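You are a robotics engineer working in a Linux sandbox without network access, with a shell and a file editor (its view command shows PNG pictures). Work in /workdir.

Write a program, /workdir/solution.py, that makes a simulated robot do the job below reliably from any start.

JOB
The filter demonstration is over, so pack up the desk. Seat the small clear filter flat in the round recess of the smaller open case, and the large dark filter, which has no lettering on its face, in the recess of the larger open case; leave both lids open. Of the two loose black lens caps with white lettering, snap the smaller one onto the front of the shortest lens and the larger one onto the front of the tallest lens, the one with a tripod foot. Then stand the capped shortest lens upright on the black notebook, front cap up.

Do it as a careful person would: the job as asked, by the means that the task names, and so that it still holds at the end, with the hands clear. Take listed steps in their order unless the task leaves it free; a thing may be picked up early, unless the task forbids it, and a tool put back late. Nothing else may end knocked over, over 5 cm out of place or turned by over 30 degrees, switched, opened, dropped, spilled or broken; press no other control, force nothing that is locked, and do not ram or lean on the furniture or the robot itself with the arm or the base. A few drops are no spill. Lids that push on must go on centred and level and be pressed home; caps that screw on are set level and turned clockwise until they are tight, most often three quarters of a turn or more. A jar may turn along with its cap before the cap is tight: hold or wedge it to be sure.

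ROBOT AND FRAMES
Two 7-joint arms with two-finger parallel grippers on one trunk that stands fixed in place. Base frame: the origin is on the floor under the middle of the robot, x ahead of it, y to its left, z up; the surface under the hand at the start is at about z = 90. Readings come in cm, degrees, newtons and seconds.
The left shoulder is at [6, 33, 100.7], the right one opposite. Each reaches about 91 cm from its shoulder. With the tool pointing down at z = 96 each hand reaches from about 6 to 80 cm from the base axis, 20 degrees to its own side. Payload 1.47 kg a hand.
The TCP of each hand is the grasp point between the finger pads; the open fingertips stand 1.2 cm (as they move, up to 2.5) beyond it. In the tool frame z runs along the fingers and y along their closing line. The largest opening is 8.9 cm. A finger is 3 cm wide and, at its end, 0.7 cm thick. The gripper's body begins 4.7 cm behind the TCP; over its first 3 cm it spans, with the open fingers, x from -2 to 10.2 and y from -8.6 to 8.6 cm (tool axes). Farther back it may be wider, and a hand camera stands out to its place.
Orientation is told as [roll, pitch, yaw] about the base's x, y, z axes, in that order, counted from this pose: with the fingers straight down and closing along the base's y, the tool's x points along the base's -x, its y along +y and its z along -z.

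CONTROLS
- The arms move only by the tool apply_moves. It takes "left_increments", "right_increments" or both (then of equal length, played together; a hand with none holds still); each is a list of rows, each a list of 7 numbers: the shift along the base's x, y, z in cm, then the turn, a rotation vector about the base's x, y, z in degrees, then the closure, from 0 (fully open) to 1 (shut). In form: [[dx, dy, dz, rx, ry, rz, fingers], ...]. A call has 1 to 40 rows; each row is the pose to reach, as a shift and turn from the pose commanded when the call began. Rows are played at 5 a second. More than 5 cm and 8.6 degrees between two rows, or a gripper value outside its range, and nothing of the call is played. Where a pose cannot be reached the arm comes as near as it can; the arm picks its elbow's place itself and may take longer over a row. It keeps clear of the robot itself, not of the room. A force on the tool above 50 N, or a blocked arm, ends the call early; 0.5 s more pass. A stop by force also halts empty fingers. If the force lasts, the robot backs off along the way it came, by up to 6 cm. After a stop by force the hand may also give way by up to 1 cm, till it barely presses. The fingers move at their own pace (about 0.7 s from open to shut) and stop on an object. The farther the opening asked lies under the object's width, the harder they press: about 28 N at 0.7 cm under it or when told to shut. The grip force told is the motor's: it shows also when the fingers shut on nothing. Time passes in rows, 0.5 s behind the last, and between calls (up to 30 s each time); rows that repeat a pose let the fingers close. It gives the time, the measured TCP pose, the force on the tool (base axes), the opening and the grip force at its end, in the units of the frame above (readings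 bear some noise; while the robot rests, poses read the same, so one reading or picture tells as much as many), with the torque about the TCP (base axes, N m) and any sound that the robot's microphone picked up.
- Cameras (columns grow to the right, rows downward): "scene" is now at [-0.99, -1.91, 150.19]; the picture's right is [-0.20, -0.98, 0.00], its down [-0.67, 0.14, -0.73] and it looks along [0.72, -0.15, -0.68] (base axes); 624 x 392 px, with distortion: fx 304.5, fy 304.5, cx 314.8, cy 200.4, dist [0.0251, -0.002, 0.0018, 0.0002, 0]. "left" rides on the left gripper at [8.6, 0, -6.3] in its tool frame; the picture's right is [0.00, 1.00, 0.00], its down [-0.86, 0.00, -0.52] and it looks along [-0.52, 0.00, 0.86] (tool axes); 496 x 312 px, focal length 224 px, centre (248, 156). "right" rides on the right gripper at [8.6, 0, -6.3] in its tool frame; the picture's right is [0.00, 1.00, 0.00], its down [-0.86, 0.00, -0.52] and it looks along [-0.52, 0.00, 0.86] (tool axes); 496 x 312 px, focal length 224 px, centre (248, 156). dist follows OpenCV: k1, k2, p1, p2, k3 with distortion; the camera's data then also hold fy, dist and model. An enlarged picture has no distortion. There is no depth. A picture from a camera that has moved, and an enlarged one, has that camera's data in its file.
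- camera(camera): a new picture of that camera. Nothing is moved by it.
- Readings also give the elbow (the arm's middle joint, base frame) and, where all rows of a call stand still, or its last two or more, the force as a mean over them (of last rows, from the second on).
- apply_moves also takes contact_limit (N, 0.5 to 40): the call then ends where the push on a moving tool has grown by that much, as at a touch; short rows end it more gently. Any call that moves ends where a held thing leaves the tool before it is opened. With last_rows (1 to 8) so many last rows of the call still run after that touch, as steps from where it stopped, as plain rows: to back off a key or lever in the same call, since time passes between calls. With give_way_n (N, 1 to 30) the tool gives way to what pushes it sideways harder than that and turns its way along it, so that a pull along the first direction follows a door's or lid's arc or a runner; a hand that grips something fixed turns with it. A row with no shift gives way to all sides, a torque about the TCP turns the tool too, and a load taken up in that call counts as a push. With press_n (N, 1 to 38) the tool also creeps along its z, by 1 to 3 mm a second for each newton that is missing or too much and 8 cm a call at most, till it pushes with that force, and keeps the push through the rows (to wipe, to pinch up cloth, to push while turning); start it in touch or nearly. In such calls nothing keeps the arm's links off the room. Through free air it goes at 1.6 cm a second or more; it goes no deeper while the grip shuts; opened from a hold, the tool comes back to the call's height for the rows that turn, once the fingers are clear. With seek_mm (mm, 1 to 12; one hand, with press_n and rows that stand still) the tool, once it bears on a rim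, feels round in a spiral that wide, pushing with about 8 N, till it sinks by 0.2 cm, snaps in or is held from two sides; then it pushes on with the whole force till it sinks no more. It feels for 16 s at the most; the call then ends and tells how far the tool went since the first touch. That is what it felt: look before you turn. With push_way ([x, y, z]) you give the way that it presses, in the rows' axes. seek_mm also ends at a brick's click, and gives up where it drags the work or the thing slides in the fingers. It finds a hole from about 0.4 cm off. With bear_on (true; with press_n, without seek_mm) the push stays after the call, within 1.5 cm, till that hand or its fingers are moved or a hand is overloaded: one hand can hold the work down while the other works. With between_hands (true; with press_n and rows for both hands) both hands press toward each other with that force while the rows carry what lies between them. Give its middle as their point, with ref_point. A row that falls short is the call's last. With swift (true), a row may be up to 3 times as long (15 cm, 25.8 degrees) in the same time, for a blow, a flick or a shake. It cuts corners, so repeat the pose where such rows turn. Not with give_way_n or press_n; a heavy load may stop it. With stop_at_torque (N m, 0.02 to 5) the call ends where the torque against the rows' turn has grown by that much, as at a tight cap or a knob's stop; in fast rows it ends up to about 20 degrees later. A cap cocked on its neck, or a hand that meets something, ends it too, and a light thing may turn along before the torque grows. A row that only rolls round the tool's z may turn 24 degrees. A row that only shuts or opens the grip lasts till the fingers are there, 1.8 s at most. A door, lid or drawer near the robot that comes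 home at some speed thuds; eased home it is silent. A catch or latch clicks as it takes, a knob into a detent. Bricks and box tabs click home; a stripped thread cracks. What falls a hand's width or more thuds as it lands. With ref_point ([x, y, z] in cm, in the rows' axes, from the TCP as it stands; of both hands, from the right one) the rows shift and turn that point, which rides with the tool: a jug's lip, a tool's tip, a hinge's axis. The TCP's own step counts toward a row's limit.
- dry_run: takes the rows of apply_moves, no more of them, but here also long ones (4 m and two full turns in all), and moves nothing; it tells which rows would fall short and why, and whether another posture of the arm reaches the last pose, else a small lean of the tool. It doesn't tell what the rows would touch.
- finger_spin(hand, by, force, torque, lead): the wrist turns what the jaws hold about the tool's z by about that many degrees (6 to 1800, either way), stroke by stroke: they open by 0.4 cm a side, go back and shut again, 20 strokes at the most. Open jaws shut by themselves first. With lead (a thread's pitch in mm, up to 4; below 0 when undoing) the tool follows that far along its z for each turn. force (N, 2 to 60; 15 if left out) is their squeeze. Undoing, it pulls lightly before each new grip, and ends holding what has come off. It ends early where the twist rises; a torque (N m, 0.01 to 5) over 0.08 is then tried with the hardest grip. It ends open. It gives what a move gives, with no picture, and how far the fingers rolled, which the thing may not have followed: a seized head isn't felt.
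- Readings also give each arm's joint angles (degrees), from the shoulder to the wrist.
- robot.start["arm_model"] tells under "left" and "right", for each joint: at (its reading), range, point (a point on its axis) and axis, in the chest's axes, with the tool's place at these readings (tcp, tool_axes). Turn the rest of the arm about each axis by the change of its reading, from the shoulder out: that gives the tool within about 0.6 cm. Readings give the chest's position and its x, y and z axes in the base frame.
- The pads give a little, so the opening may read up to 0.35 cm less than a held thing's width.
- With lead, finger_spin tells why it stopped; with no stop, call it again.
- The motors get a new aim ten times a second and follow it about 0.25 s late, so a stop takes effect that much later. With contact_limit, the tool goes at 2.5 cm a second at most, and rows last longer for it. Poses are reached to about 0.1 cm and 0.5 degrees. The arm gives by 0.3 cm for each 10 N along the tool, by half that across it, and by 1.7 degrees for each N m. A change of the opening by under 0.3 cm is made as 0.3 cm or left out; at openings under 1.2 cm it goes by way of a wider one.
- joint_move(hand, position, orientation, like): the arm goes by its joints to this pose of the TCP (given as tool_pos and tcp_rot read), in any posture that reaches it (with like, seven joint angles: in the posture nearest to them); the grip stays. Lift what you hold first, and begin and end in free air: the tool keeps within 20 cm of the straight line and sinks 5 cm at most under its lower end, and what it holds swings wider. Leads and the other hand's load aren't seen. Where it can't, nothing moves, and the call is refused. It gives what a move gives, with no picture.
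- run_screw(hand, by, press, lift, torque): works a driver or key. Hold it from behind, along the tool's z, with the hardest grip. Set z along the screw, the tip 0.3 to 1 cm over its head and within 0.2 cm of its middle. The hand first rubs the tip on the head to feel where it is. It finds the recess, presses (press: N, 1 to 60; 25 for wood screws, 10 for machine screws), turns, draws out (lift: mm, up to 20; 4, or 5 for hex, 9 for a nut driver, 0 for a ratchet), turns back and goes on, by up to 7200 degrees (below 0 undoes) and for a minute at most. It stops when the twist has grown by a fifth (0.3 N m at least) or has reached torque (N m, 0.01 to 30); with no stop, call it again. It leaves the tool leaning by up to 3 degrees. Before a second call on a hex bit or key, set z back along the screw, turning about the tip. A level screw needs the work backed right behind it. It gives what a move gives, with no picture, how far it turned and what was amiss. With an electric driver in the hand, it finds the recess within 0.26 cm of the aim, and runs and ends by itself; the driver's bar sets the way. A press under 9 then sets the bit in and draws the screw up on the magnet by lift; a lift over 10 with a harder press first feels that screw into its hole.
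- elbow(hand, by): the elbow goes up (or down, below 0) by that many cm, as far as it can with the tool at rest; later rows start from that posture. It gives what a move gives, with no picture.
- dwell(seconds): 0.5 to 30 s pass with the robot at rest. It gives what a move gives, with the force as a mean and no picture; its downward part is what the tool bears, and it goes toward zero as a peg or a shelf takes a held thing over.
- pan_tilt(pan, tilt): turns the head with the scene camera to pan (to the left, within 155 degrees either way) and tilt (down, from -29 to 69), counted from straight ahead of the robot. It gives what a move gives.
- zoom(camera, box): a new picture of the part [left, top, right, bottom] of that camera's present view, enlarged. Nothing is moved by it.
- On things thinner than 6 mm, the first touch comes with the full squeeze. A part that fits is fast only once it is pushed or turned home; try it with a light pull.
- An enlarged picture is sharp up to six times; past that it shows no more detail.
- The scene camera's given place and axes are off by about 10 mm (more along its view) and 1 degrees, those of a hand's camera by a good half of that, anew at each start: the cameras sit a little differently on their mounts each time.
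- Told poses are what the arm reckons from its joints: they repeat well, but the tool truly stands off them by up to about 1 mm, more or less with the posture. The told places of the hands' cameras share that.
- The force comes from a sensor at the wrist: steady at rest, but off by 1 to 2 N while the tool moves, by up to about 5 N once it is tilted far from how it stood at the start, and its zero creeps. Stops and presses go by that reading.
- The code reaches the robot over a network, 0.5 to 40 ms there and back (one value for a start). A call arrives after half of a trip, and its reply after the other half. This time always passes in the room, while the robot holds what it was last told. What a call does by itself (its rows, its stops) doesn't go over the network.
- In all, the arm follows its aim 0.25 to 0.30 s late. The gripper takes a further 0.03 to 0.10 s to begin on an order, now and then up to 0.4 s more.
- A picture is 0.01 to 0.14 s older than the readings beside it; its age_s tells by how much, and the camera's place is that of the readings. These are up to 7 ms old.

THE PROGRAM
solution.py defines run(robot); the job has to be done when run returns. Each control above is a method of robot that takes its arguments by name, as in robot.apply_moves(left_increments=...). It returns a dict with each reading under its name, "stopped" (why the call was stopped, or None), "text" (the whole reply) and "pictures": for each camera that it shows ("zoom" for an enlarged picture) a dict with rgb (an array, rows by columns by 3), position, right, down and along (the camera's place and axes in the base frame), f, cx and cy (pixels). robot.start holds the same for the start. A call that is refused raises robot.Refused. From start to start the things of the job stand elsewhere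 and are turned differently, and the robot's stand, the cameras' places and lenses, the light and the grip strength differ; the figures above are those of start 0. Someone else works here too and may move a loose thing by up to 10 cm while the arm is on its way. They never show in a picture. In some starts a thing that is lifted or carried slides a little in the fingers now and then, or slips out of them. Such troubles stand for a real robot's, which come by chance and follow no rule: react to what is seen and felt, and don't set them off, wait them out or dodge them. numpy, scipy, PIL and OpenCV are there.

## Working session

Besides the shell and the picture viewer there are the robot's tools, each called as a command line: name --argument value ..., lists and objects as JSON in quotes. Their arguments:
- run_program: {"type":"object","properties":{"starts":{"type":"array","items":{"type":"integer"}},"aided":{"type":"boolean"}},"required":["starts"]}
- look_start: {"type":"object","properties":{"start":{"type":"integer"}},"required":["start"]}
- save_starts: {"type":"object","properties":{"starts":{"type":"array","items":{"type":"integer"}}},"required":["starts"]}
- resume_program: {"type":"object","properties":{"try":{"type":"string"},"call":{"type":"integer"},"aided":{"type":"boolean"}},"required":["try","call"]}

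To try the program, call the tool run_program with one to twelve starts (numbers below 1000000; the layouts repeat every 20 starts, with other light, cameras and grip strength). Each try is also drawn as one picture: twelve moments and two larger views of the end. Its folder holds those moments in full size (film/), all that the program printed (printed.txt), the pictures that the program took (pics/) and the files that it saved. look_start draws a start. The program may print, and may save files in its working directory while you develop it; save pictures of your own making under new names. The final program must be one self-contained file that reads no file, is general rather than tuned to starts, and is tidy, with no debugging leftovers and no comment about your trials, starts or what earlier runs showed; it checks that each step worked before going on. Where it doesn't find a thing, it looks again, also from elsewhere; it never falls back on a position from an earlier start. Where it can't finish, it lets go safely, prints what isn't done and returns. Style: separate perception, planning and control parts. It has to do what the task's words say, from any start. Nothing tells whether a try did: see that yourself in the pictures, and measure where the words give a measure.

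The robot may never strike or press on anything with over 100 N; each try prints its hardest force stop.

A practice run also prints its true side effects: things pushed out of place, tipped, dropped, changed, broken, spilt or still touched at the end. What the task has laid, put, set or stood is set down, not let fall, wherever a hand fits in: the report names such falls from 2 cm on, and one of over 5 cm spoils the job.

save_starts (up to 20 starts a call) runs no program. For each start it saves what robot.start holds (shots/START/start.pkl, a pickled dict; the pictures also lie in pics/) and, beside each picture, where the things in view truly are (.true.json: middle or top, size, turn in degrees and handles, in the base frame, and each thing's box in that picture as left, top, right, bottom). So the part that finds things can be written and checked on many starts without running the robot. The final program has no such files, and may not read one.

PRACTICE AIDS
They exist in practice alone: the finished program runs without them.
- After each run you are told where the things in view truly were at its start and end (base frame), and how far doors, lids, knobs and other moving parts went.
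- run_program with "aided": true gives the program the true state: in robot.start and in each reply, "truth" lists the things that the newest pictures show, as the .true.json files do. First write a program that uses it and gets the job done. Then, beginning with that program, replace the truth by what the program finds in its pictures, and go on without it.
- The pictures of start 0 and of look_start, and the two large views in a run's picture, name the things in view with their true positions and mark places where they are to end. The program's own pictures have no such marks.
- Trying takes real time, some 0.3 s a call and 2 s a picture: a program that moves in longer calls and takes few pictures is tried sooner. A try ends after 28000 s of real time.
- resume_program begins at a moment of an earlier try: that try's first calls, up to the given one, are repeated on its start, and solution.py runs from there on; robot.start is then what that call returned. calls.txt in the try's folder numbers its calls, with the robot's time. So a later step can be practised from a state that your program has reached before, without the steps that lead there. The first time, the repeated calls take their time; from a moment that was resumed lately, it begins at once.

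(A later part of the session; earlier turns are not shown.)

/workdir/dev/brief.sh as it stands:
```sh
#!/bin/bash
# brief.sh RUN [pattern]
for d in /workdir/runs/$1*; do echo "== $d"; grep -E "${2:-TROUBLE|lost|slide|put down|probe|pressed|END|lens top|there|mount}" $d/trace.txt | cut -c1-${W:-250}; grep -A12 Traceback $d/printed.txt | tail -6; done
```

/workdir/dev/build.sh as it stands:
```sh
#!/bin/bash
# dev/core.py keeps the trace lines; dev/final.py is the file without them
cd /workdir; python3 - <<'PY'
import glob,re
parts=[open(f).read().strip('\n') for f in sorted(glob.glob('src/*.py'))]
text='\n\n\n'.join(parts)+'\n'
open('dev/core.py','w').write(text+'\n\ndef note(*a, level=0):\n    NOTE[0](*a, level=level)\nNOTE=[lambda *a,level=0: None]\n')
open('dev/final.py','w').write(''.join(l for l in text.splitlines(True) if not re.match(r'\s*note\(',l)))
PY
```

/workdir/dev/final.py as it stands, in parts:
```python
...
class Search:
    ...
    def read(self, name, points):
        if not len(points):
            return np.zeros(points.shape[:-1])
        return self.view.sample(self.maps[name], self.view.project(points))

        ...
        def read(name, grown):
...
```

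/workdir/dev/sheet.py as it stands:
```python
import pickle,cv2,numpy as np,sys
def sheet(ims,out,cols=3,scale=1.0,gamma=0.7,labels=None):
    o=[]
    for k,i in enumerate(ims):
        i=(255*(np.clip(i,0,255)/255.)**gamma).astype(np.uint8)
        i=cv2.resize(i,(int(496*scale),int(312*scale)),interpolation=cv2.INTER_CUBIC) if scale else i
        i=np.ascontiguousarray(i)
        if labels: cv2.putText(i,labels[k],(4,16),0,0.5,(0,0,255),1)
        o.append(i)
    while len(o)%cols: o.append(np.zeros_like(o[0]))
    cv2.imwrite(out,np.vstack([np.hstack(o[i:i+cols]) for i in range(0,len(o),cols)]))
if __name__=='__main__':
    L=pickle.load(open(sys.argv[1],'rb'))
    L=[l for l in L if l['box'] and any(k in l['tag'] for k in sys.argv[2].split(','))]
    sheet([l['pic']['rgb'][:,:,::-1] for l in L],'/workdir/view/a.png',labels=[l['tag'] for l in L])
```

```bash
cd /workdir; cat src/e_hand.py
```

```text
# ======================================================================================
# Control: what a hand can do
# ======================================================================================

class Hand:
    """One arm with its camera, and the skills that the job is made of."""

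    def __init__(self, link, side, desk):
        self.link, self.side, self.desk, self.arm = link, side, desk, Arm(link, side)
        self.camera = HandCamera(link, self.arm)
        self.planner = Planner(self.arm.kinematics, desk, self.camera.from_pose)
        self.held, self.grip, self.calibrated, self.parked = None, None, False, False

    # ---- travelling ----

    @property
    def load(self):
        return self.grip.balls(self.held.shape) if self.held else ()

    @property
    def high(self):
        return self.arm.aim.at[2] > self.desk.height + 31.5

    def travel(self, goal):
        """Goes to a pose if there is a clear way; tells whether there was."""
        arm = self.arm
        waypoints = self.planner.route(arm.joints, arm.aim, goal, arm.gap, self.load)
        note("go", self.side, [(*w.at.round(1), round(w.yaw)) for w in waypoints or ()], level=2)
        if waypoints:
            arm.move(*waypoints, rest=1)
        return bool(waypoints)

    def swing(self, pose):
        """Goes from one high pose to another and ends with the elbow up; a wide swing is made in two."""
        arm, self.parked = self.arm, False
        here, there = (unit(flat(at - arm.kinematics.shoulder)) for at in (arm.aim.at, pose.at))
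        if here @ there < 0.2:
            self.swing(self.planner.high_pose(arm.kinematics.shoulder + 42 * unit(here + there)))
        posture = arm.kinematics.elbow_up(pose)
        if not (posture is not None and arm.swing(pose, posture) or self.travel(pose)):
            raise Trouble(f"the {self.side} hand finds no clear way")

    def visit(self, poses, tries=6):
        """Goes to the first of some poses to which there is a clear way."""
        for goal in islice(poses, tries):
            if self.high and not self.held and (self.parked or goal.at[2] < self.arm.aim.at[2] - 3):
                self.swing(replace(self.planner.high_pose(goal.at, 33.0), yaw=goal.yaw))
            if self.travel(goal):
                return
        raise Trouble(f"the {self.side} hand finds no clear way")

    def go(self, pose):
        self.visit([pose])

    def draw_back(self, height=HOVER):
        self.arm.move(self.arm.aim.raised(0.8), step=0.4)
        self.arm.move(self.arm.aim.raised(height - 0.8), step=2.0)

    def rise(self):
        if not self.high:
            here = self.arm.aim
            self.visit(replace(self.planner.high_pose(here.at + shift, 33.0), yaw=here.yaw)
                       for shift in np.vstack([np.zeros(3), 15 * heading_ring(5)]))

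    def direction(self, outward):
        """A far place at an angle from straight ahead, counted towards this arm's side."""
        shoulder = self.arm.kinematics.shoulder
        return shoulder + 60 * heading(outward * np.sign(shoulder[1]))

    def park(self):
        if not self.parked:
            self.rise()
            self.swing(self.planner.high_pose(self.direction(85), 36.0, farthest=30.0))
            self.parked = True

    # ---- looking ----

    def picture(self, points=None):
        view = self.camera.zoom(points)
        if self.held:
            view.cover(self.held.shape.hulls(*self.grip.thing_at(self.arm.pose), 0.4))
        return view

    def look_around(self):
        self.desk.take_in(self.picture(), 0.8 if self.calibrated else 1.5)

    def overview(self, at, farthest=45.0):
        self.rise()
        self.arm.set_fingers(FULL_GAP)
        self.swing(self.planner.high_pose(at, lean=25.0, farthest=farthest))
        self.look_around()

    def look_from(self, thing, yaw, **options):
        self.visit(self.planner.viewpoints(thing, yaw, self.arm.gap, self.load, **options))

    def close_up(self, thing):
        view = self.picture(np.vstack(thing.shape.circles(thing.at, thing.up, 1.2 + thing.doubt)))
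        view.cover([hull for other in self.desk.present(thing) if other.kind == "lens" for hull in other.hulls(0.3)])
        return view

    def find_again(self, thing):
        """Looks for a thing that is not where it was, from here and from higher up."""
        note("lost", thing)
        thing.doubt = max(thing.doubt, 1.5)
        for turn in (None, 0, 120, -120):
            if turn is not None:
                self.look_from(thing, self.arm.kinematics.plain_yaw(thing.at) + turn, heights=(25, 17, 11), margin=4.0)
            self.look_around()
            if thing in self.desk.seen:
                return
        thing.lost = True
        raise Trouble(f"the {thing.name} is not in sight")

    def measure(self, thing):
        """Fixes a round thing's pose from close up."""
        spin = self.arm.aim.yaw - self.arm.kinematics.plain_yaw(thing.at)
        views = self.views_all_round(thing, (60, -60) if spin > 0 else (-60, 60), ((9, 12, 17, 25, 6),))
        if not self.desk.fix_pose(thing, views):
            thing.doubt = 1.5
            raise Trouble(f"the {thing.name} could not be measured")

    def confirm(self, thing):
        """A last look before the hand comes down on a thing."""
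        if not self.desk.fix_place(thing, self.close_up(thing)):
            self.find_again(thing)
            raise Moved(f"the {thing.name} has been moved")

    def views_all_round(self, thing, spins, heights):
        """Close pictures of a thing from several sides; it is looked for anew if it moves meanwhile."""
        for _ in range(3):
            views, plain = [], self.arm.kinematics.plain_yaw(thing.at)
            for spin, choices in product(spins, heights):
                self.look_from(thing, plain + spin, heights=choices)
                views.append(self.close_up(thing))
                if not self.desk.recognise(thing, views[-1], settle=self.calibrated):
                    break
            else:
                return views
            self.find_again(thing)
        raise Trouble(f"the {thing.name} does not stay in sight")

    def calibrate(self, target, level):
        """Finds how the camera sits on its mount, from a sharp target and, if that is tilted, a level thing."""
        views = self.views_all_round(target, (-120, 0, 120), ((15, 19, 25), (7, 10, 13)))
        done = self.desk.fix_mount(target, views, self.camera.mount)
        if done and tilt_of(target.up) > 1.0:
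            views = self.views_all_round(level, (60, -60), ((10, 14, 18),))
            done = self.desk.fix_mount_height(level, views, self.camera.mount)
        if not done:
            raise Trouble(f"the {self.side} camera could not be calibrated")
        self.calibrated = True

    # ---- feeling ----

    def feel(self, pose, above, below, sideways=0.1):
        """How far above a pose the tool meets something, or None."""
        self.arm.move(pose.raised(above), step=2.0)
        self.arm.settle(pose.raised(above), sideways, 0.1)
        if self.arm.touch(pose.raised(-below)):
            return float((self.arm.pose.at - pose.at) @ UP / pose.up[2])
        return None

    def feel_desk(self, near):
        """Finds the desk's height with the fingertips, on two bare spots that agree."""
        grip, tried, heights = Grip.planned(TOUCH_GAP, 0.0), [], []
        for _ in range(4):
            for station in islice(self.planner.bare_stations(grip, TOUCH_GAP, near, 2.8, shun=tried), 1):
                tried.append(Obstacle(station.pose.at, 0.0, 8.0))
                self.go(station.pose.raised(HOVER + 2))
                self.arm.set_fingers(TOUCH_GAP)
                met = self.feel(station.pose, HOVER, 3.0)
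                self.draw_back(HOVER + 1)
                self.arm.set_fingers(FULL_GAP)
                heights += [] if met is None else [self.desk.height + met]
                note("desk felt", station.pose.at.round(), met)
            for low, high in zip(sorted(heights), sorted(heights)[1:]):
                if high - low < 0.25:
                    return (low + high) / 2
        raise Trouble("the fingers did not find the desk")

    def feel_height(self, at, up, gap):
        """How far above a place the fingertips meet something when they are so far apart, or None."""
        pose = Grip.planned(gap, 0.0, self.grip.lean).tool_pose(at, up, self.arm.aim.yaw)
        self.arm.move(pose.raised(1.5), step=0.5)
        self.arm.set_fingers(gap)
        met = self.feel(pose, 1.3, 0.4)
        self.arm.move(pose.raised(1.5), step=0.5)
        return met

    def feel_riding(self, disc, case):
        """By how much a filter that was just let go stands higher over its case's walls than it should."""
        walls, ring = (self.feel_height(case.at, case.up, disc.width + wider) for wider in (RELEASE, -0.9))
        note("probe", disc.name, walls, ring, ring - walls - disc.shape.height + CASE_WALL)
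        if walls is None or ring is None:
            return np.inf
        return ring - disc.shape.height - min(walls - CASE_WALL, 0.2)

    # ---- taking ----

    def straddle(self, thing, pose, grip):
        """Brings the open fingers down beside a thing; tells by how much the desk there is higher than thought."""
        clear = thing.shape.height + CAP_HEIGHT + 0.2 - grip.tips
        self.arm.set_fingers(open_gap(thing))
        self.go(pose.raised(max(HOVER, clear + 1)))
        if thing.kind != "lens" and self.desk.lies_flat(thing):
            to_desk = grip.tips + tip_reach(thing.width) - tip_reach(self.arm.gap)
            met = self.feel(pose.raised(-to_desk), clear + to_desk, 0.4)
            note("desk touch", met, level=1)
            if met is not None and abs(met) < 0.3:
                return met
        else:
            met = self.feel(pose, clear, 0.0)
            if met is None or met < 0.12:
                return met or 0.0
        raise Trouble(f"the fingers did not get down beside the {thing.name}")

    def check_grip(self):
        note("true in hand", self.held, self.arm.pose, self.grip, level=1)
        if abs(self.arm.gap - self.held.width) > 0.45:
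            raise Trouble(f"the {self.held.name} has slipped")

    def close_on(self, thing, grip):
        arm = self.arm
        arm.set_fingers(thing.width - 0.9)
        note("gripped", thing.name, self.side, arm.gap, arm.read("gripper_force"))
        if not -0.45 < arm.gap - thing.width < 0.2:
            arm.set_fingers(open_gap(thing))
            raise Trouble(f"the fingers missed the {thing.name}")
        self.held, thing.held, thing.lost, thing.fallen, thing.host = thing, True, False, False, None
        self.grip = grip.taken(arm.pose, thing.at, thing.up)
        self.draw_back()
        self.check_grip()

    def pick(self, thing, station):
        self.arm.set_fingers(FULL_GAP)
        self.look_from(thing, station.pose.yaw)
        self.confirm(thing)
        pose = station.grip.tool_pose(thing.at, thing.up, station.pose.yaw)
        met = self.straddle(thing, pose, station.grip)
        thing.at = thing.at + met * UP
        self.arm.move(pose.raised(met), step=1.0)
        self.arm.settle(pose.raised(met), 0.1, 0.03)
        self.close_on(thing, station.grip)

    def take_back(self, thing):
        """Takes hold again of a thing that was just let go."""
        pose = self.grip.tool_pose(thing.at, thing.up, self.arm.aim.yaw)
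        self.arm.set_fingers(thing.width + RELEASE + 0.2)
        met = self.feel(pose, 1.3, 0.0)
        if met is not None and met > 0.1:
            raise Trouble(f"the fingers did not get down beside the {thing.name}")
        self.close_on(thing, self.grip)

    def take_off(self, thing, base):
        """Takes a fallen cap off a lens, or the capped lens off the notebook, if its lettering shows there."""
        cap = thing if thing.kind == "cap" else self.desk["small cap"]
        seat, lift = seat_of(base)[0], (thing.shape.height - CAP_SKIRT) * (cap is not thing) * UP
        guess, within, views = replace(cap, at=seat + lift, up=UP), base.shape.radius, []
        self.arm.set_fingers(FULL_GAP)
        for spin in (-50, 50):
            self.look_from(guess, self.arm.kinematics.plain_yaw(seat) + spin, heights=(9, 14, 20, 26), margin=within - 2)
            views.append(self.picture(np.vstack(cap.shape.circles(guess.at, UP, within))))
        at = lettered_place(views, guess, within)
        note("on top", thing, at)
        if at is not None and obstacles_of(base)[0].plan_distance(at) < 1:
            thing.at = at - lift
            station = self.planner.station(planned_grip(thing), thing.at, UP, FULL_GAP, [thing, base], self.arm.aim.yaw)
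            if station:
                self.go(station.pose.raised(HOVER))
                self.feel(station.pose, 2.5, 0.0)
                self.close_on(thing, station.grip)

    def reach_across(self, grip, at, roll):
        """Brings a grip to a place between the arms, with the hand level."""
        *way, goal = self.planner.level_way(grip, at, roll)
        self.rise()
        self.go(way[0])
        self.arm.move(*way[1:], goal.raised(1.5))
        self.arm.move(goal, step=0.5)
        self.arm.settle(goal, 0.06, 0.06)

    def turn_upright(self):
        """Backs a level hand away from the other one and points it down again."""
        aim = self.arm.aim
        if tilt_of(aim.up) > 45:
            at = aim.at + (14 - abs(aim.at[1])) * unit(flat(aim.up))
            self.arm.move(*(Pose(at, aim.yaw, unit(up)) for up in (aim.up, aim.up + UP, UP)))

    def take_over(self, giver, meeting):
        """Takes a cap from the other hand by its other side, with the fingers across that hand's."""
        cap = giver.held
        giver.reach_across(giver.grip, meeting, 0.0)
        at, up = giver.grip.thing_at(giver.arm.pose)
        at, grip = at + cap.shape.height * up, Grip.planned(cap.width, 0.2)
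        self.arm.set_fingers(FULL_GAP)
        self.reach_across(grip, at, 90.0)
        self.arm.set_fingers(cap.width - 0.9)
        if not self.arm.gripping:
            self.arm.set_fingers(FULL_GAP)
            raise Trouble(f"the {self.side} hand missed the {cap.name}")
        giver.let_go()
        cap.turn_over()
        cap.at, cap.up = at, -up
        self.close_on(cap, grip)

    # ---- putting ----

    def carry_to(self, host):
        """Takes the held thing to just above its host; gives the tool pose that would seat it."""
        for _ in range(3):
            station = self.planner.put_station(self.held, self.grip, host, self.arm.aim.yaw)
            if not station:
                raise Trouble(f"there is no room to put the {self.held.name} on the {host.name}")
            measured_at = host.at
            try:
                if host.kind != "book":
                    self.look_from(host, station.pose.yaw, heights=(5.5, 8, 11, 17))
                    self.confirm(host)
            except Moved:
                self.measure(host)
                continue
            pose = station.pose.shifted(host.at - measured_at)
            self.go(pose.raised(HOVER))
            if host.kind == "book" and not self.desk.still_there(host, self.picture()):
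                host.lost = True
                raise Trouble(f"the {host.name} has been moved")
            self.check_grip()
            return pose
        raise Trouble(f"the {host.name} does not stay in place")

    def lower_onto(self, host, pose):
        """Lowers the held thing till it is just above its seat."""
        met = self.feel(pose, 1.6, -0.65)
        if met is None:
            met = self.feel(pose, 0.65, 0.4) if host.kind == "book" else self.find_seat(pose, PLAY[host.kind])
        if met is None or met > 0.6:
            raise Trouble(f"the {self.held.name} does not meet the {host.name} where it should")

    def find_seat(self, pose, play):
        """Touches down on rings of spots till some lie deeper than others, and goes to the middle of those."""
        touches = []
        for spots in (np.vstack([np.zeros(3), 1.15 * heading_ring(4)]), 2.4 * heading_ring(8), 4 * heading_ring(12)):
            for spot in play * spots @ about(UP, pose.yaw).T:
                met = self.feel(pose.shifted(spot), 0.6, 0.4, sideways=0.06)
                if met is None:
                    return None
                touches.append(flat(self.arm.pose.at - pose.raised(met).at) + met * UP)
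                self.arm.move(pose.shifted(spot).raised(0.6), step=0.3)
            heights = np.array(touches)[:, 2]
            if np.ptp(heights) > 0.06:
                break
        deepest = np.array(touches)[heights < heights.min() + 0.035].mean(0)
        note("touches", self.held.name, np.round(touches, 2).tolist(), "->", deepest.round(2))
        seat = pose.shifted(flat(deepest))
        self.arm.settle(seat.raised(0.6), 0.05, 0.1)
        self.arm.move(seat.raised(deepest[2] + 0.12), step=0.2)
        self.arm.settle(seat.raised(deepest[2] + 0.12), 0.025, 0.05)
        return deepest[2]

    def snap(self, lens):
        """Presses the held cap harder and harder till it is heard to snap and felt to sink.

        The arm bends aside under load, so it is steered back over the lens, and the other way as it eases off."""
        arm, axis, steered, heights = self.arm, self.arm.pose.at, np.zeros(3), []
        self.link.heard()
        for force in range(5, 33, 3):
            back = flat(axis - arm.pose.at)
            arm.press(force, lens.up, back)
            steered, heights = steered + back, heights + [arm.pose.at[2]]
            note("press", force, (arm.pose.at - axis).round(2), arm.read("force"), self.link.sounds, level=1)
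            snapped = "snap" in self.link.heard()
            if snapped:
                break
        arm.press(force + 3, lens.up)
        sunk = heights[0] - arm.pose.at[2]
        for lighter in np.linspace(force, 1, 4)[1:]:
            arm.press(float(lighter), lens.up, -steered / 3)
            note("press", lighter, (arm.pose.at - axis).round(2), arm.read("force"), self.link.sounds, level=1)
        note("pressed", force, snapped, sunk, (self.grip.thing_at(arm.pose)[0] - seat_of(lens)[0]).round(2))
        if not snapped or sunk < 0.04 or "pop" in self.link.heard():
            raise Trouble(f"the {self.held.name} did not snap on")

    def let_go(self, host=None):
        """Opens the fingers a little."""
        thing, arm = self.held, self.arm
        thing.at, thing.up = self.grip.thing_at(arm.pose)
        self.held, thing.held, thing.doubt, thing.host = None, False, 0.3, host
        arm.set_fingers(thing.width + RELEASE)

    def put_down(self, near):
        """Sets the held thing on a bare spot of the desk, clear of where it came from."""
        thing = self.held
        origin = Obstacle(thing.at, 0.0, thing.shape.radius + 2.5)
        stations = self.planner.bare_stations(self.grip, open_gap(thing), near, thing.shape.radius + 1.5,
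                                              self.arm.aim.yaw, 0.02 if thing.kind == "lens" else 0.003, [origin])
        for station in islice(stations, 0, 40, 8):
            self.go(station.pose.raised(HOVER))
            met = self.feel(station.pose, HOVER, 1.0)
            if met is not None and met < 1.2 + 1.5 * (thing.kind == "lens"):
                self.let_go()
                thing.at, thing.up, thing.doubt = flat(thing.at) + self.desk.height * UP, UP, 0.8
                note("put down", thing, thing.at.round(1), met)
                self.draw_back()
                return
            self.arm.move(station.pose.raised(HOVER))
        raise Trouble(f"there is no place to set the {thing.name} down")

    def slide(self, case, station, shift):
        """Draws a case along the desk with the fingertips in its recess."""
        self.arm.set_fingers(FULL_GAP)
        self.look_from(case, station.pose.yaw)
        self.confirm(case)
        pose = station.grip.tool_pose(case.at, UP, station.pose.yaw)
        self.arm.set_fingers(TOUCH_GAP)
        self.go(pose.raised(HOVER))
        if self.feel(pose, 1.5, 1.0) is None:
            raise Trouble(f"the fingers missed the {case.name}")
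        case.at, case.slid, case.doubt = case.at + shift, case.slid + shift, 1.0
        self.arm.press(4, UP)
        self.arm.press(4, UP, shift)
        self.draw_back()

    def come_free(self):
        """After trouble: lifts off, and sets down what is still in the fingers or has dropped onto its host."""
        thing, bases = self.held, []
        if thing and not self.arm.gripping:
            at = self.grip.thing_at(self.arm.pose)[0]
            thing.at, thing.up = flat(at) + self.desk.height * UP, UP
            self.held, thing.held, thing.lost, thing.fallen, thing.doubt = None, False, True, True, 2.0
            bases = [base for base in self.desk.standing() if (thing.kind, base.kind) in (("cap", "lens"), ("lens", "book"))
                     and obstacles_of(base)[0].plan_distance(at) < 8 and at[2] > base.top[2] - 1]
            note("fell", thing, thing.at.round(1), self.arm.pose.at.round(1))
        self.turn_upright()
        below = [o.top for o in self.planner.tall() if o.plan_distance(self.arm.aim.at) < 2]
        lift = max(below, default=self.desk.height + 1.0) + HOVER + 1.5 - self.arm.aim.at[2]
        if lift > 0.8:
            self.draw_back(min(lift, HOVER + 1))
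        for base in bases[:1]:
            self.take_off(thing, base)
        if self.held:
            self.put_down(thing.at)
```

```bash
cd /workdir; bash dev/build.sh; cp solution.py dev/runner_backup.py; diff solution.py dev/runner.py && echo same; cp dev/final.py solution.py; python3 -c "import ast;ast.parse(open('solution.py').read())"; awk 'length>120' solution.py | wc -l; cat dev/runner.py; cat dev/b.sh
```

```text
same
5
import sys; sys.path.insert(0,'/workdir/dev')
from trace_run import traced
def run(robot): traced(robot)
#!/bin/bash
W=${W:-260} /workdir/dev/brief.sh $1 "${2:-TROUBLE|END|probe|pressed|fell|put down|on top|slide}" | sed 's/; the commanded pose.*//; s/clear filter/CF/g; s/dark filter/DF/g; s/ arm did not arrive: stopped in row//; s/  */ /g; s#/workdir/runs/##'
```

run_program --starts '[200,202,205,206]'

```text
start 200: the program ran to its end; ended at 756 s after 504 calls; force stops 0; side effects: none; picture: runs/034_start200/film.png
truly, at the start (base frame, cm): 58mm UV filter middle [42.4, -4.5, 90.3], turned -67.0 degrees; 58mm UV filter case top [59.4, 1.5, 90.3], turned 147.0 degrees; 77mm polarizing filter middle [34.0, -13.0, 90.2], turned -90.0 degrees; 77mm polarizing filter case top [49.0, -13.0, 90.3], turned 90.0 degrees; standard prime lens middle [43.0, -26.0, 93.6], turned -90.0 degrees; telephoto zoom lens middle [47.0, 15.0, 101.5], turned -90.0 degrees; standard prime rear cap middle [43.0, -26.0, 90.7], turned -90.0 degrees; notebook middle [47.0, -43.0, 90.6], turned -90.0 degrees; telephoto lens focus ring middle [47.0, 15.0, 107.3], turned to 0.0 degrees (shut 0.0, open 110.0); telephoto lens zoom ring middle [47.0, 15.0, 102.5], turned to 0.0 degrees (shut 0.0, open 80.0); tripod collar middle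 [47.0, 13.6, 97.2], turned to 0.0 degrees (shut 0.0, open 90.0); telephoto zoom front cap middle [33.0, 15.0, 90.4], turned -90.0 degrees; standard lens focus ring middle [43.0, -26.0, 94.9], turned to 0.0 degrees (shut 0.0, open 110.0); telephoto zoom rear cap middle [47.0, 15.0, 90.7], turned -90.0 degrees; standard prime front cap middle [32.0, -29.0, 90.4], turned -90.0 degrees; 77mm polarizer ring middle [34.0, -13.0, 90.6], turned to -0.0 degrees (shut 0.0, open 360.0)
truly, at the end (base frame, cm): 58mm UV filter middle [59.4, 1.5, 90.7], turned -32.0 degrees; 58mm UV filter case top [59.4, 1.5, 90.3], turned 148.0 degrees; 77mm polarizing filter middle [49.0, -13.0, 90.5], turned -91.0 degrees; 77mm polarizing filter case top [49.1, -13.0, 90.3], turned 90.0 degrees; standard prime lens middle [47.2, -43.0, 94.9], turned -94.0 degrees; telephoto zoom lens middle [47.0, 15.0, 101.5], turned -90.0 degrees; standard prime rear cap middle [47.2, -43.0, 92.0], turned -94.0 degrees; notebook middle [47.0, -43.0, 90.6], turned -90.0 degrees
truly, parts that move: telephoto lens focus ring turns from 0 (shut) to 110 (open) degrees: 0 at the start, 0 to 0 on the way, 0 at the end; telephoto lens zoom ring turns from 0 (shut) to 80 (open) degrees: 0 at the start, 0 to 0 on the way, 0 at the end; tripod collar turns from 0 (shut) to 90 (open) degrees: 0 at the start, 0 to 0 on the way, 0 at the end; standard lens focus ring turns from 0 (shut) to 110 (open) degrees: 0 at the start, 0 to 0 on the way, 0 at the end; 77mm polarizer ring turns from 0 (shut) to 360 (open) degrees: -0 at the start, -0.3 to -0 on the way, -0.3 at the end; 58mm neutral density filter case lid turns from 0 (shut) to 175 (open) degrees: -0 at the start, -0 to -0 on the way, -0 at the end; 77mm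 polarizing filter case lid turns from 0 (shut) to 175 (open) degrees: 175 at the start, 175 to 175 on the way, 175 at the end; 58mm UV filter case lid turns from 0 (shut) to 175 (open) degrees: 175 at the start, 175 to 175 on the way, 175 at the end

start 202: the program ran to its end; ended at 889 s after 586 calls; force stops 0; side effects: none; picture: runs/034_start202/film.png
truly, at the start (base frame, cm): 58mm UV filter middle [42.3, 10.9, 90.3], turned -146.0 degrees; 58mm UV filter case top [66.3, 20.4, 90.3], turned -94.0 degrees; 77mm polarizing filter middle [39.0, 2.0, 90.2], turned -90.0 degrees; 77mm polarizing filter case top [54.0, 2.0, 90.3], turned 90.0 degrees; standard prime lens middle [48.0, -11.0, 93.6], turned -90.0 degrees; telephoto zoom lens middle [52.0, 30.0, 101.5], turned -90.0 degrees; standard prime rear cap middle [48.0, -11.0, 90.7], turned -90.0 degrees; notebook middle [51.1, -26.7, 90.6], turned -87.0 degrees; telephoto lens focus ring middle [52.0, 30.0, 107.3], turned to 0.0 degrees (shut 0.0, open 110.0); standard lens focus ring middle [48.0, -11.0, 94.9], turned to 0.0 degrees (shut 0.0, open 110.0); telephoto lens zoom ring middle [52.0, 30.0, 102.5], turned to 0.0 degrees (shut 0.0, open 80.0); standard prime front cap middle [37.0, -14.0, 90.4], turned -90.0 degrees; 77mm polarizer ring middle [39.0, 2.0, 90.6], turned to -0.0 degrees (shut 0.0, open 360.0); tripod collar middle [52.0, 28.6, 97.2], turned to 0.0 degrees (shut 0.0, open 90.0); telephoto zoom front cap middle [38.0, 30.0, 90.4], turned -90.0 degrees; 77mm polarizing filter case middle [54.0, 2.0, 90.4], turned 90.0 degrees
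truly, at the end (base frame, cm): 58mm UV filter middle [66.3, 20.3, 90.7], turned -141.0 degrees; 58mm UV filter case top [66.2, 20.4, 90.3], turned -94.0 degrees; 77mm polarizing filter middle [54.1, 2.0, 90.5], turned -65.0 degrees; 77mm polarizing filter case top [54.1, 2.0, 90.3], turned 90.0 degrees; standard prime lens middle [51.1, -27.0, 94.9], turned -90.0 degrees; telephoto zoom lens middle [52.0, 30.0, 101.5], turned -90.0 degrees; standard prime rear cap middle [51.1, -27.0, 92.0], turned -90.0 degrees; notebook middle [51.1, -26.7, 90.6], turned -87.0 degrees
truly, parts that move: telephoto lens focus ring turns from 0 (shut) to 110 (open) degrees: 0 at the start, 0 to 0 on the way, 0 at the end; standard lens focus ring turns from 0 (shut) to 110 (open) degrees: 0 at the start, 0 to 0 on the way, 0 at the end; telephoto lens zoom ring turns from 0 (shut) to 80 (open) degrees: 0 at the start, 0 to 0 on the way, 0 at the end; 77mm polarizer ring turns from 0 (shut) to 360 (open) degrees: -0 at the start, -6 to -0 on the way, -5.2 at the end; tripod collar turns from 0 (shut) to 90 (open) degrees: 0 at the start, 0 to 0 on the way, 0 at the end; 58mm UV filter case lid turns from 0 (shut) to 175 (open) degrees: 175 at the start, 175 to 175 on the way, 175 at the end; 77mm polarizing filter case lid turns from 0 (shut) to 175 (open) degrees: 175 at the start, 175 to 175 on the way, 175 at the end; 58mm polarizing filter case lid turns from 0 (shut) to 175 (open) degrees: -0 at the start, -0 to -0 on the way, -0 at the end

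start 205: the program ran to its end; ended at 1081 s after 676 calls; force stops 0; side effects: none; picture: runs/034_start205/film.png
truly, at the start (base frame, cm): 58mm UV filter middle [32.8, 3.6, 90.3], turned 166.0 degrees; 58mm UV filter case top [55.9, 14.8, 90.3], turned 65.0 degrees; 77mm polarizing filter middle [39.0, -3.0, 90.2], turned -90.0 degrees; 77mm polarizing filter case top [54.0, -3.0, 90.3], turned 90.0 degrees; standard prime lens middle [48.0, -16.0, 93.6], turned -90.0 degrees; telephoto zoom lens middle [52.0, 25.0, 101.5], turned -90.0 degrees; standard prime rear cap middle [48.0, -16.0, 90.7], turned -90.0 degrees; notebook middle [52.0, -33.0, 90.6], turned -90.0 degrees; telephoto lens focus ring middle [52.0, 25.0, 107.3], turned to 0.0 degrees (shut 0.0, open 110.0); telephoto lens zoom ring middle [52.0, 25.0, 102.5], turned to 0.0 degrees (shut 0.0, open 80.0); standard lens focus ring middle [48.0, -16.0, 94.9], turned to 0.0 degrees (shut 0.0, open 110.0); standard prime front cap middle [37.0, -19.0, 90.4], turned -90.0 degrees; tripod collar middle [52.0, 23.6, 97.2], turned to 0.0 degrees (shut 0.0, open 90.0); 77mm polarizer ring middle [39.0, -3.0, 90.6], turned to -0.0 degrees (shut 0.0, open 360.0); telephoto zoom front cap middle [38.0, 25.0, 90.4], turned -90.0 degrees; 77mm polarizing filter case middle [54.0, -3.0, 90.4], turned 90.0 degrees
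truly, at the end (base frame, cm): 58mm UV filter middle [57.5, 11.1, 90.7], turned -158.0 degrees; 58mm UV filter case top [57.4, 11.0, 90.3], turned 66.0 degrees; 77mm polarizing filter middle [54.3, -3.3, 90.7], turned -57.0 degrees; 77mm polarizing filter case top [54.0, -3.0, 90.3], turned 90.0 degrees; standard prime lens middle [52.4, -33.1, 94.9], turned -92.0 degrees; telephoto zoom lens middle [52.0, 25.0, 101.5], turned -90.0 degrees; standard prime rear cap middle [52.4, -33.1, 92.0], turned -92.0 degrees; notebook middle [52.0, -33.0, 90.6], turned -90.0 degrees
truly, parts that move: telephoto lens focus ring turns from 0 (shut) to 110 (open) degrees: 0 at the start, 0 to 0 on the way, 0 at the end; telephoto lens zoom ring turns from 0 (shut) to 80 (open) degrees: 0 at the start, 0 to 0 on the way, 0 at the end; standard lens focus ring turns from 0 (shut) to 110 (open) degrees: 0 at the start, 0 to 0 on the way, 0 at the end; tripod collar turns from 0 (shut) to 90 (open) degrees: 0 at the start, 0 to 0 on the way, 0 at the end; 77mm polarizer ring turns from 0 (shut) to 360 (open) degrees: -0 at the start, -13.2 to -0 on the way, -12.4 at the end; 77mm polarizing filter case lid turns from 0 (shut) to 175 (open) degrees: 175 at the start, 175 to 175 on the way, 175 at the end; 58mm UV filter case lid turns from 0 (shut) to 175 (open) degrees: 175 at the start, 175 to 175 on the way, 175 at the end; 58mm neutral density filter case lid turns from 0 (shut) to 175 (open) degrees: -0 at the start, -0 to -0 on the way, -0 at the end
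Not done: putting the dark filter on the large case; the dark filter has been moved.
Not done: putting the large cap on the tall lens; the dark filter does not stay in sight.

start 206: the program ran to its end; ended at 1011 s after 635 calls; force stops 0; side effects: none; picture: runs/034_start206/film.png
truly, at the start (base frame, cm): 58mm UV filter middle [39.4, 10.6, 90.3], turned 168.0 degrees; 58mm UV filter case top [62.4, 14.8, 90.3], turned 168.0 degrees; 77mm polarizing filter middle [39.0, -8.0, 90.2], turned -90.0 degrees; 77mm polarizing filter case top [54.0, -8.0, 90.3], turned 90.0 degrees; standard prime lens middle [48.0, -21.0, 93.6], turned -90.0 degrees; telephoto zoom lens middle [52.0, 20.0, 101.5], turned -90.0 degrees; standard prime rear cap middle [48.0, -21.0, 90.7], turned -90.0 degrees; notebook middle [52.0, -38.0, 90.6], turned -90.0 degrees; telephoto lens focus ring middle [52.0, 20.0, 107.3], turned to 0.0 degrees (shut 0.0, open 110.0); telephoto lens zoom ring middle [52.0, 20.0, 102.5], turned to 0.0 degrees (shut 0.0, open 80.0); standard lens focus ring middle [48.0, -21.0, 94.9], turned to 0.0 degrees (shut 0.0, open 110.0); tripod collar middle [52.0, 18.6, 97.2], turned to 0.0 degrees (shut 0.0, open 90.0); 77mm polarizer ring middle [39.0, -8.0, 90.6], turned to -0.0 degrees (shut 0.0, open 360.0); standard prime front cap middle [37.0, -24.0, 90.4], turned -90.0 degrees; telephoto zoom front cap middle [38.0, 20.0, 90.4], turned -90.0 degrees; telephoto zoom rear cap middle [52.0, 20.0, 90.7], turned -90.0 degrees
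truly, at the end (base frame, cm): 58mm UV filter middle [65.3, 14.8, 90.7], turned 137.0 degrees; 58mm UV filter case top [65.3, 14.7, 90.3], turned 168.0 degrees; 77mm polarizing filter middle [54.0, -8.0, 90.5], turned -90.0 degrees; 77mm polarizing filter case top [54.0, -8.0, 90.3], turned 90.0 degrees; standard prime lens middle [52.1, -38.1, 94.9], turned -92.0 degrees; telephoto zoom lens middle [52.1, 20.0, 101.5], turned -90.0 degrees; standard prime rear cap middle [52.1, -38.1, 92.0], turned -92.0 degrees; notebook middle [52.0, -38.0, 90.6], turned -90.0 degrees
truly, parts that move: telephoto lens focus ring turns from 0 (shut) to 110 (open) degrees: 0 at the start, 0 to 0 on the way, 0 at the end; telephoto lens zoom ring turns from 0 (shut) to 80 (open) degrees: 0 at the start, 0 to 0 on the way, 0 at the end; standard lens focus ring turns from 0 (shut) to 110 (open) degrees: 0 at the start, 0 to 0 on the way, 0 at the end; tripod collar turns from 0 (shut) to 90 (open) degrees: 0 at the start, 0 to 0 on the way, 0 at the end; 77mm polarizer ring turns from 0 (shut) to 360 (open) degrees: -0 at the start, -0 to 0.1 on the way, 0.1 at the end; 77mm polarizing filter case lid turns from 0 (shut) to 175 (open) degrees: 175 at the start, 175 to 175 on the way, 175 at the end; 58mm UV filter case lid turns from 0 (shut) to 175 (open) degrees: 175 at the start, 175 to 175 on the way, 175 at the end; 58mm neutral density filter case lid turns from 0 (shut) to 175 (open) degrees: -0 at the start, -0 to -0 on the way, -0 at the end
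```

```bash
cd /workdir; ls runs/034_start205 | head; ls runs/034_start205/pics | wc -l; head -c 1500 runs/034_start205/calls.txt; cat dev/trace_run.py
```

```text
calls.txt
film
film.png
pics
printed.txt
solution.py
314
1 3.6 s joint_move
2 5.7 s joint_move
3 9.3 s joint_move
4 11.4 s joint_move
5 11.4 s zoom
6 16.6 s apply_moves
7 18.7 s joint_move
8 20.8 s joint_move
9 20.9 s zoom
10 22.6 s joint_move
11 25.8 s apply_moves
12 27.1 s apply_moves
13 27.9 s apply_moves
14 32.5 s apply_moves
15 36.4 s apply_moves
16 37.4 s apply_moves
17 38.3 s apply_moves
18 39.7 s apply_moves
19 44.4 s apply_moves
20 45.8 s apply_moves
21 47.1 s apply_moves
22 47.9 s apply_moves
23 52.5 s apply_moves
24 56.5 s apply_moves
25 57.5 s apply_moves
26 58.4 s apply_moves
27 60.0 s apply_moves
28 63.0 s apply_moves
29 63.0 s zoom
30 65.0 s apply_moves
31 65.0 s zoom
32 69.7 s apply_moves
33 70.6 s apply_moves
34 70.7 s zoom
35 72.7 s apply_moves
36 72.7 s zoom
37 77.3 s apply_moves
38 78.3 s apply_moves
39 78.3 s zoom
40 80.3 s apply_moves
41 80.3 s zoom
42 83.9 s apply_moves
43 87.0 s joint_move
44 89.0 s joint_move
45 90.0 s apply_moves
46 92.1 s joint_move
47 94.8 s joint_move
48 94.8 s zoom
49 98.1 s joint_move
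50 101.7 s apply_moves
51 101.7 s zoom
52 103.7 s apply_moves
53 103.7 s zoom
54 108.3 s apply_moves
55 109.3 s apply_moves
56 109.3 s zoom
57 111.3 s apply_moves
58 111.4 s zoom
59 116.0 s apply_moves
60 117.0 s apply_moves
61 117.0 s zoom
62 119.0 s apply_moves
63 119.0 s zoom
64 122.4 s apply_moves
65 125.5 s joint_move
66 127.4 s joint_move
67 128.4 s apply_moves
68 130.3 s joint_move
69 131.9 s joint_move
70 132.0 s zoom
71 136.1 s apply_moves
72 136.1 s zoom
73 140.8 s apply_moves
74 141.5 s apply_"""development runner: the program itself does not see the truth; the trace compares with it"""
import sys,time,pickle,traceback; sys.path.insert(0,'/workdir/dev')
import core
from core import *
from aid import Rec
TN={'notebook':'notebook','tall lens':'telephoto zoom lens','large case':'77mm polarizing filter case','small case':'58mm UV filter case','short lens':'standard prime lens','large cap':'telephoto zoom front cap','dark filter':'77mm polarizing filter','small cap':'standard prime front cap','clear filter':'58mm UV filter'}
MID={'clear filter':.335,'dark filter':.22,'small cap':.39,'large cap':.39,'short lens':3.55}
def traced(robot,main=None,LEVEL=-1):
    rec=Rec(robot); full=open('trace.txt','w')
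    def tr(n):
        t=rec.T.get(TN.get(n)); return None if t is None else (np.array(t.get('top',t.get('centre')),float),t)
    def hook(*a,level=0):
        out=[]; thing=None
        if a[0]=='true in hand':
            _,th,pose,g=a; t=tr(th.name); c=t[0].copy(); c[2]=(t[1]['foot_top_z'][0]+t[1]['foot_top_z'][1])/2 if 0 else c[2]
            a=('   true-grip',((c-(MID[th.name])*pose.axes@g.up-pose.at)@pose.axes-g.at).round(2),'tilt',t[1]['tilt'])
        for x in a:
            if isinstance(x,Thing):
                thing=x; out.append(x.name); rec.log[-1].setdefault('thing',x.name); t=tr(x.name)
                if t: out.append(f"[{t[0][0]} {t[0][1]} t{t[1].get('tilt')} z{t[1].get('foot_top_z',[0])[0]} y{t[1].get('yaw')}]")
            elif isinstance(x,Fit):
                t=tr(thing.name) if thing else None; e=x.at-(flat(t[0]) if t else 0)
                out.append(f'({e[0]:.2f},{e[1]:.2f},{e[2]:.2f} t{tilt_of(x.up):.1f} s{x.support:.2f} v{x.seen:.2f})')
            elif isinstance(x,Station): out.append(f'(merit {x.merit:.2f} yaw {x.pose.yaw:.0f} lean {tilt_of(x.pose.up):.0f})')
            elif isinstance(x,Hand): pass
            elif isinstance(x,(float,np.floating)): out.append(f'{x:.2f}')
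            else: out.append(str(x).replace('np.float64',''))
        line=f"{rec.last.get('time_s',0):.0f}s #{len(rec.log)} "+' '.join(out); print(line,file=full,flush=True)
        if level<=LEVEL: print(line[:150])
    ofit=core.fit; calls=[]
    def fit_(shape,views,at,up=UP,*a,**k):
        r=ofit(shape,views,at,up,*a,**k); return r
    oz=core.Camera.zoom
    def z(self,points=None):
        v=oz(self,points); rec.log[-1]['view']=v; rec.log[-1]['by']=[f.name for f in traceback.extract_stack()[-6:-1]]; return v
    core.Camera.zoom=z
    core.NOTE[0]=hook; t0=time.process_time()
    def full_run(r):
        J=core.Job(r); J.do(); J.head.zoom()
    try: (main or full_run)(rec)
    except Exception: print(traceback.format_exc()[-1500:])
    finally:
        print('cpu',round(time.process_time()-t0),'pics',len(rec.log))
        for l in rec.log:
            if 'view' in l: v=l.pop('view'); l['err']=v.mount.error; l['gains']=v.mount.gains; l['covered']=np.packbits(v.covered>0)
        rec.save()
        T=rec.T; o=[]
        for a,b in(('clear filter','small case'),('dark filter','large case'),('small cap','short lens'),('large cap','tall lens'),('short lens','notebook')):
            try: f,k=T[TN[a]],T[TN[b]]; o.append(f"{a}: {(np.array(f['centre'])-k['centre']).round(1)} t{f['tilt']}/{k['tilt']} z{f['foot_top_z']}")
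            except Exception: o.append(a+' ?')
        print('END',' | '.join(o),file=full,flush=True)
```

View /workdir/runs/034_start205/film.png

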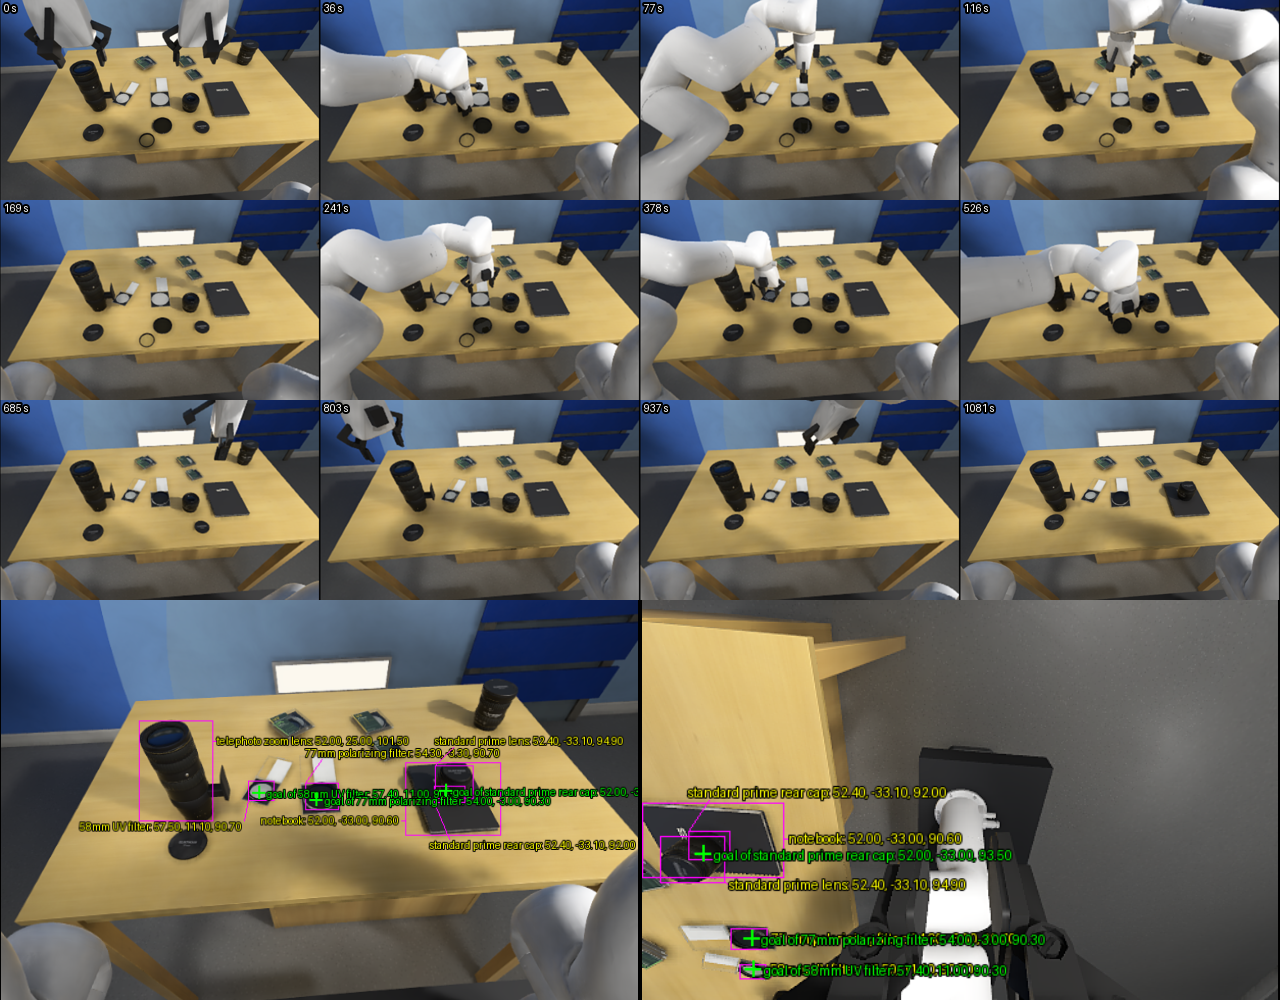

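```bash
cd /workdir; cp dev/runner.py solution.py; cat dev/show.py | head -60; cat dev/brief.sh
```

```text
import sys,glob,pickle; sys.path.insert(0,'/workdir/dev')
from trace_run import *
from sheet import sheet
def load(run): return pickle.load(open(glob.glob(f'/workdir/runs/{run}*/log.pkl')[0],'rb'))
def tool(l):
    h=l['cam']; ax=Rotation.from_euler('xyz',l['read'][h+'_tcp_rot'],degrees=True).as_matrix()@TOOL_DOWN
    up=-ax[:,2]; return Pose(np.array(l['read'][h+'_tool_pos']),bearing(leaning(up).T@-ax[:,0]),up),l['read'][h+'_finger_gap']
def mk(l,err=None):
    m=Mount(l['pic']); m.gains=l.get('gains',m.gains)
    if err is not None: m.error=np.array(err,float)
    v=View(l['pic'],m)
    if l['cam']!='scene': v.cover(finger_hulls(*tool(l)))
    return v
def overlay(v,shape,at,up=UP,reach=.2,k=2):
    im=cv2.resize((255*(v.rgb/255)**.7).astype(np.uint8),None,fx=k,fy=k,interpolation=cv2.INTER_CUBIC)
    e,_=trace(v,shape,at,up,reach)
    if len(e):
        m=shape.miss(*v.rays(e),at,up)
        for p,d in zip(e,m): cv2.circle(im,tuple(((p+.5)*k).astype(int)),2,(0,255,0) if abs(d)<.06 else (255,0,0) if d>0 else (0,0,255),-1)
    return im
def save(ims,cols=2):
    while len(ims)%cols: ims.append(0*ims[0])
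    cv2.imwrite('/workdir/view/a.png',np.vstack([np.hstack(ims[i:i+cols]) for i in range(0,len(ims),cols)])[...,::-1])
def known_desk(l,without=()):
    D=Desk()
    for t in D.things:
        x=l['T'].get(TN.get(t.name))
        if x and t.name not in without:
            c=np.array(x.get('top',x.get('centre')),float); t.at=flat(c)+(90+t.rest_height)*UP; t.doubt=.3
            t.yaw=x['yaw']-(90 if t.kind=='case' else 0)
    return D
def loud(): core.NOTE[0]=lambda *a,level=0: print(*[x.name if isinstance(x,Thing) else f'({x.at.round(2)} t{tilt_of(x.up):.1f} s{x.support:.2f} v{x.seen:.2f})' if isinstance(x,Fit) else x for x in a])
if __name__=='__main__':
    L=load(sys.argv[1]); idx=eval(sys.argv[2]); sheet([L[i-1]['pic']['rgb'][...,::-1] for i in idx],'/workdir/view/a.png',labels=[str(i) for i in idx],cols=3)
#!/bin/bash
# brief.sh RUN [pattern]
for d in /workdir/runs/$1*; do echo "== $d"; grep -E "${2:-TROUBLE|lost|slide|put down|probe|pressed|END|lens top|there|mount}" $d/trace.txt | cut -c1-${W:-250}; grep -A12 Traceback $d/printed.txt | tail -6; done
```

run_program --starts '[205]' --aided true

```text
start 205: the program ran to its end; ended at 1108 s after 698 calls; force stops 0; side effects: none; picture: runs/035_start205/film.png
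truly, at the start (base frame, cm): 58mm UV filter middle [32.8, 3.6, 90.3], turned 166.0 degrees; 58mm UV filter case top [55.9, 14.8, 90.3], turned 65.0 degrees; 77mm polarizing filter middle [39.0, -3.0, 90.2], turned -90.0 degrees; 77mm polarizing filter case top [54.0, -3.0, 90.3], turned 90.0 degrees; standard prime lens middle [48.0, -16.0, 93.6], turned -90.0 degrees; telephoto zoom lens middle [52.0, 25.0, 101.5], turned -90.0 degrees; standard prime rear cap middle [48.0, -16.0, 90.7], turned -90.0 degrees; notebook middle [52.0, -33.0, 90.6], turned -90.0 degrees; telephoto lens focus ring middle [52.0, 25.0, 107.3], turned to 0.0 degrees (shut 0.0, open 110.0); telephoto lens zoom ring middle [52.0, 25.0, 102.5], turned to 0.0 degrees (shut 0.0, open 80.0); standard lens focus ring middle [48.0, -16.0, 94.9], turned to 0.0 degrees (shut 0.0, open 110.0); standard prime front cap middle [37.0, -19.0, 90.4], turned -90.0 degrees; tripod collar middle [52.0, 23.6, 97.2], turned to 0.0 degrees (shut 0.0, open 90.0); 77mm polarizer ring middle [39.0, -3.0, 90.6], turned to -0.0 degrees (shut 0.0, open 360.0); telephoto zoom front cap middle [38.0, 25.0, 90.4], turned -90.0 degrees; 77mm polarizing filter case middle [54.0, -3.0, 90.4], turned 90.0 degrees
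truly, at the end (base frame, cm): 58mm UV filter middle [57.7, 11.2, 90.7], turned -157.0 degrees; 58mm UV filter case top [57.6, 11.1, 90.3], turned 66.0 degrees; 77mm polarizing filter middle [38.9, -2.9, 90.2], turned -91.0 degrees; 77mm polarizing filter case top [54.0, -3.0, 90.3], turned 90.0 degrees; standard prime lens middle [52.3, -33.0, 94.9], turned -92.0 degrees; telephoto zoom lens middle [52.1, 24.9, 101.5], turned -90.0 degrees; standard prime rear cap middle [52.3, -33.0, 92.0], turned -92.0 degrees; notebook middle [52.0, -33.0, 90.6], turned -90.0 degrees
truly, parts that move: telephoto lens focus ring turns from 0 (shut) to 110 (open) degrees: 0 at the start, 0 to 0 on the way, 0 at the end; telephoto lens zoom ring turns from 0 (shut) to 80 (open) degrees: 0 at the start, 0 to 0 on the way, 0 at the end; standard lens focus ring turns from 0 (shut) to 110 (open) degrees: 0 at the start, 0 to 0 on the way, 0 at the end; tripod collar turns from 0 (shut) to 90 (open) degrees: 0 at the start, 0 to 0 on the way, 0 at the end; 77mm polarizer ring turns from 0 (shut) to 360 (open) degrees: -0 at the start, -0.1 to -0 on the way, -0.1 at the end; 77mm polarizing filter case lid turns from 0 (shut) to 175 (open) degrees: 175 at the start, 175 to 175 on the way, 175 at the end; 58mm UV filter case lid turns from 0 (shut) to 175 (open) degrees: 175 at the start, 175 to 175 on the way, 175 at the end; 58mm neutral density filter case lid turns from 0 (shut) to 175 (open) degrees: -0 at the start, -0 to -0 on the way, -0 at the end
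Not done: putting the clear filter on the small case; the clear filter does not stay in sight.
Not done: putting the dark filter on the large case; the clear filter does not stay in sight.
cpu 28 pics 175
```

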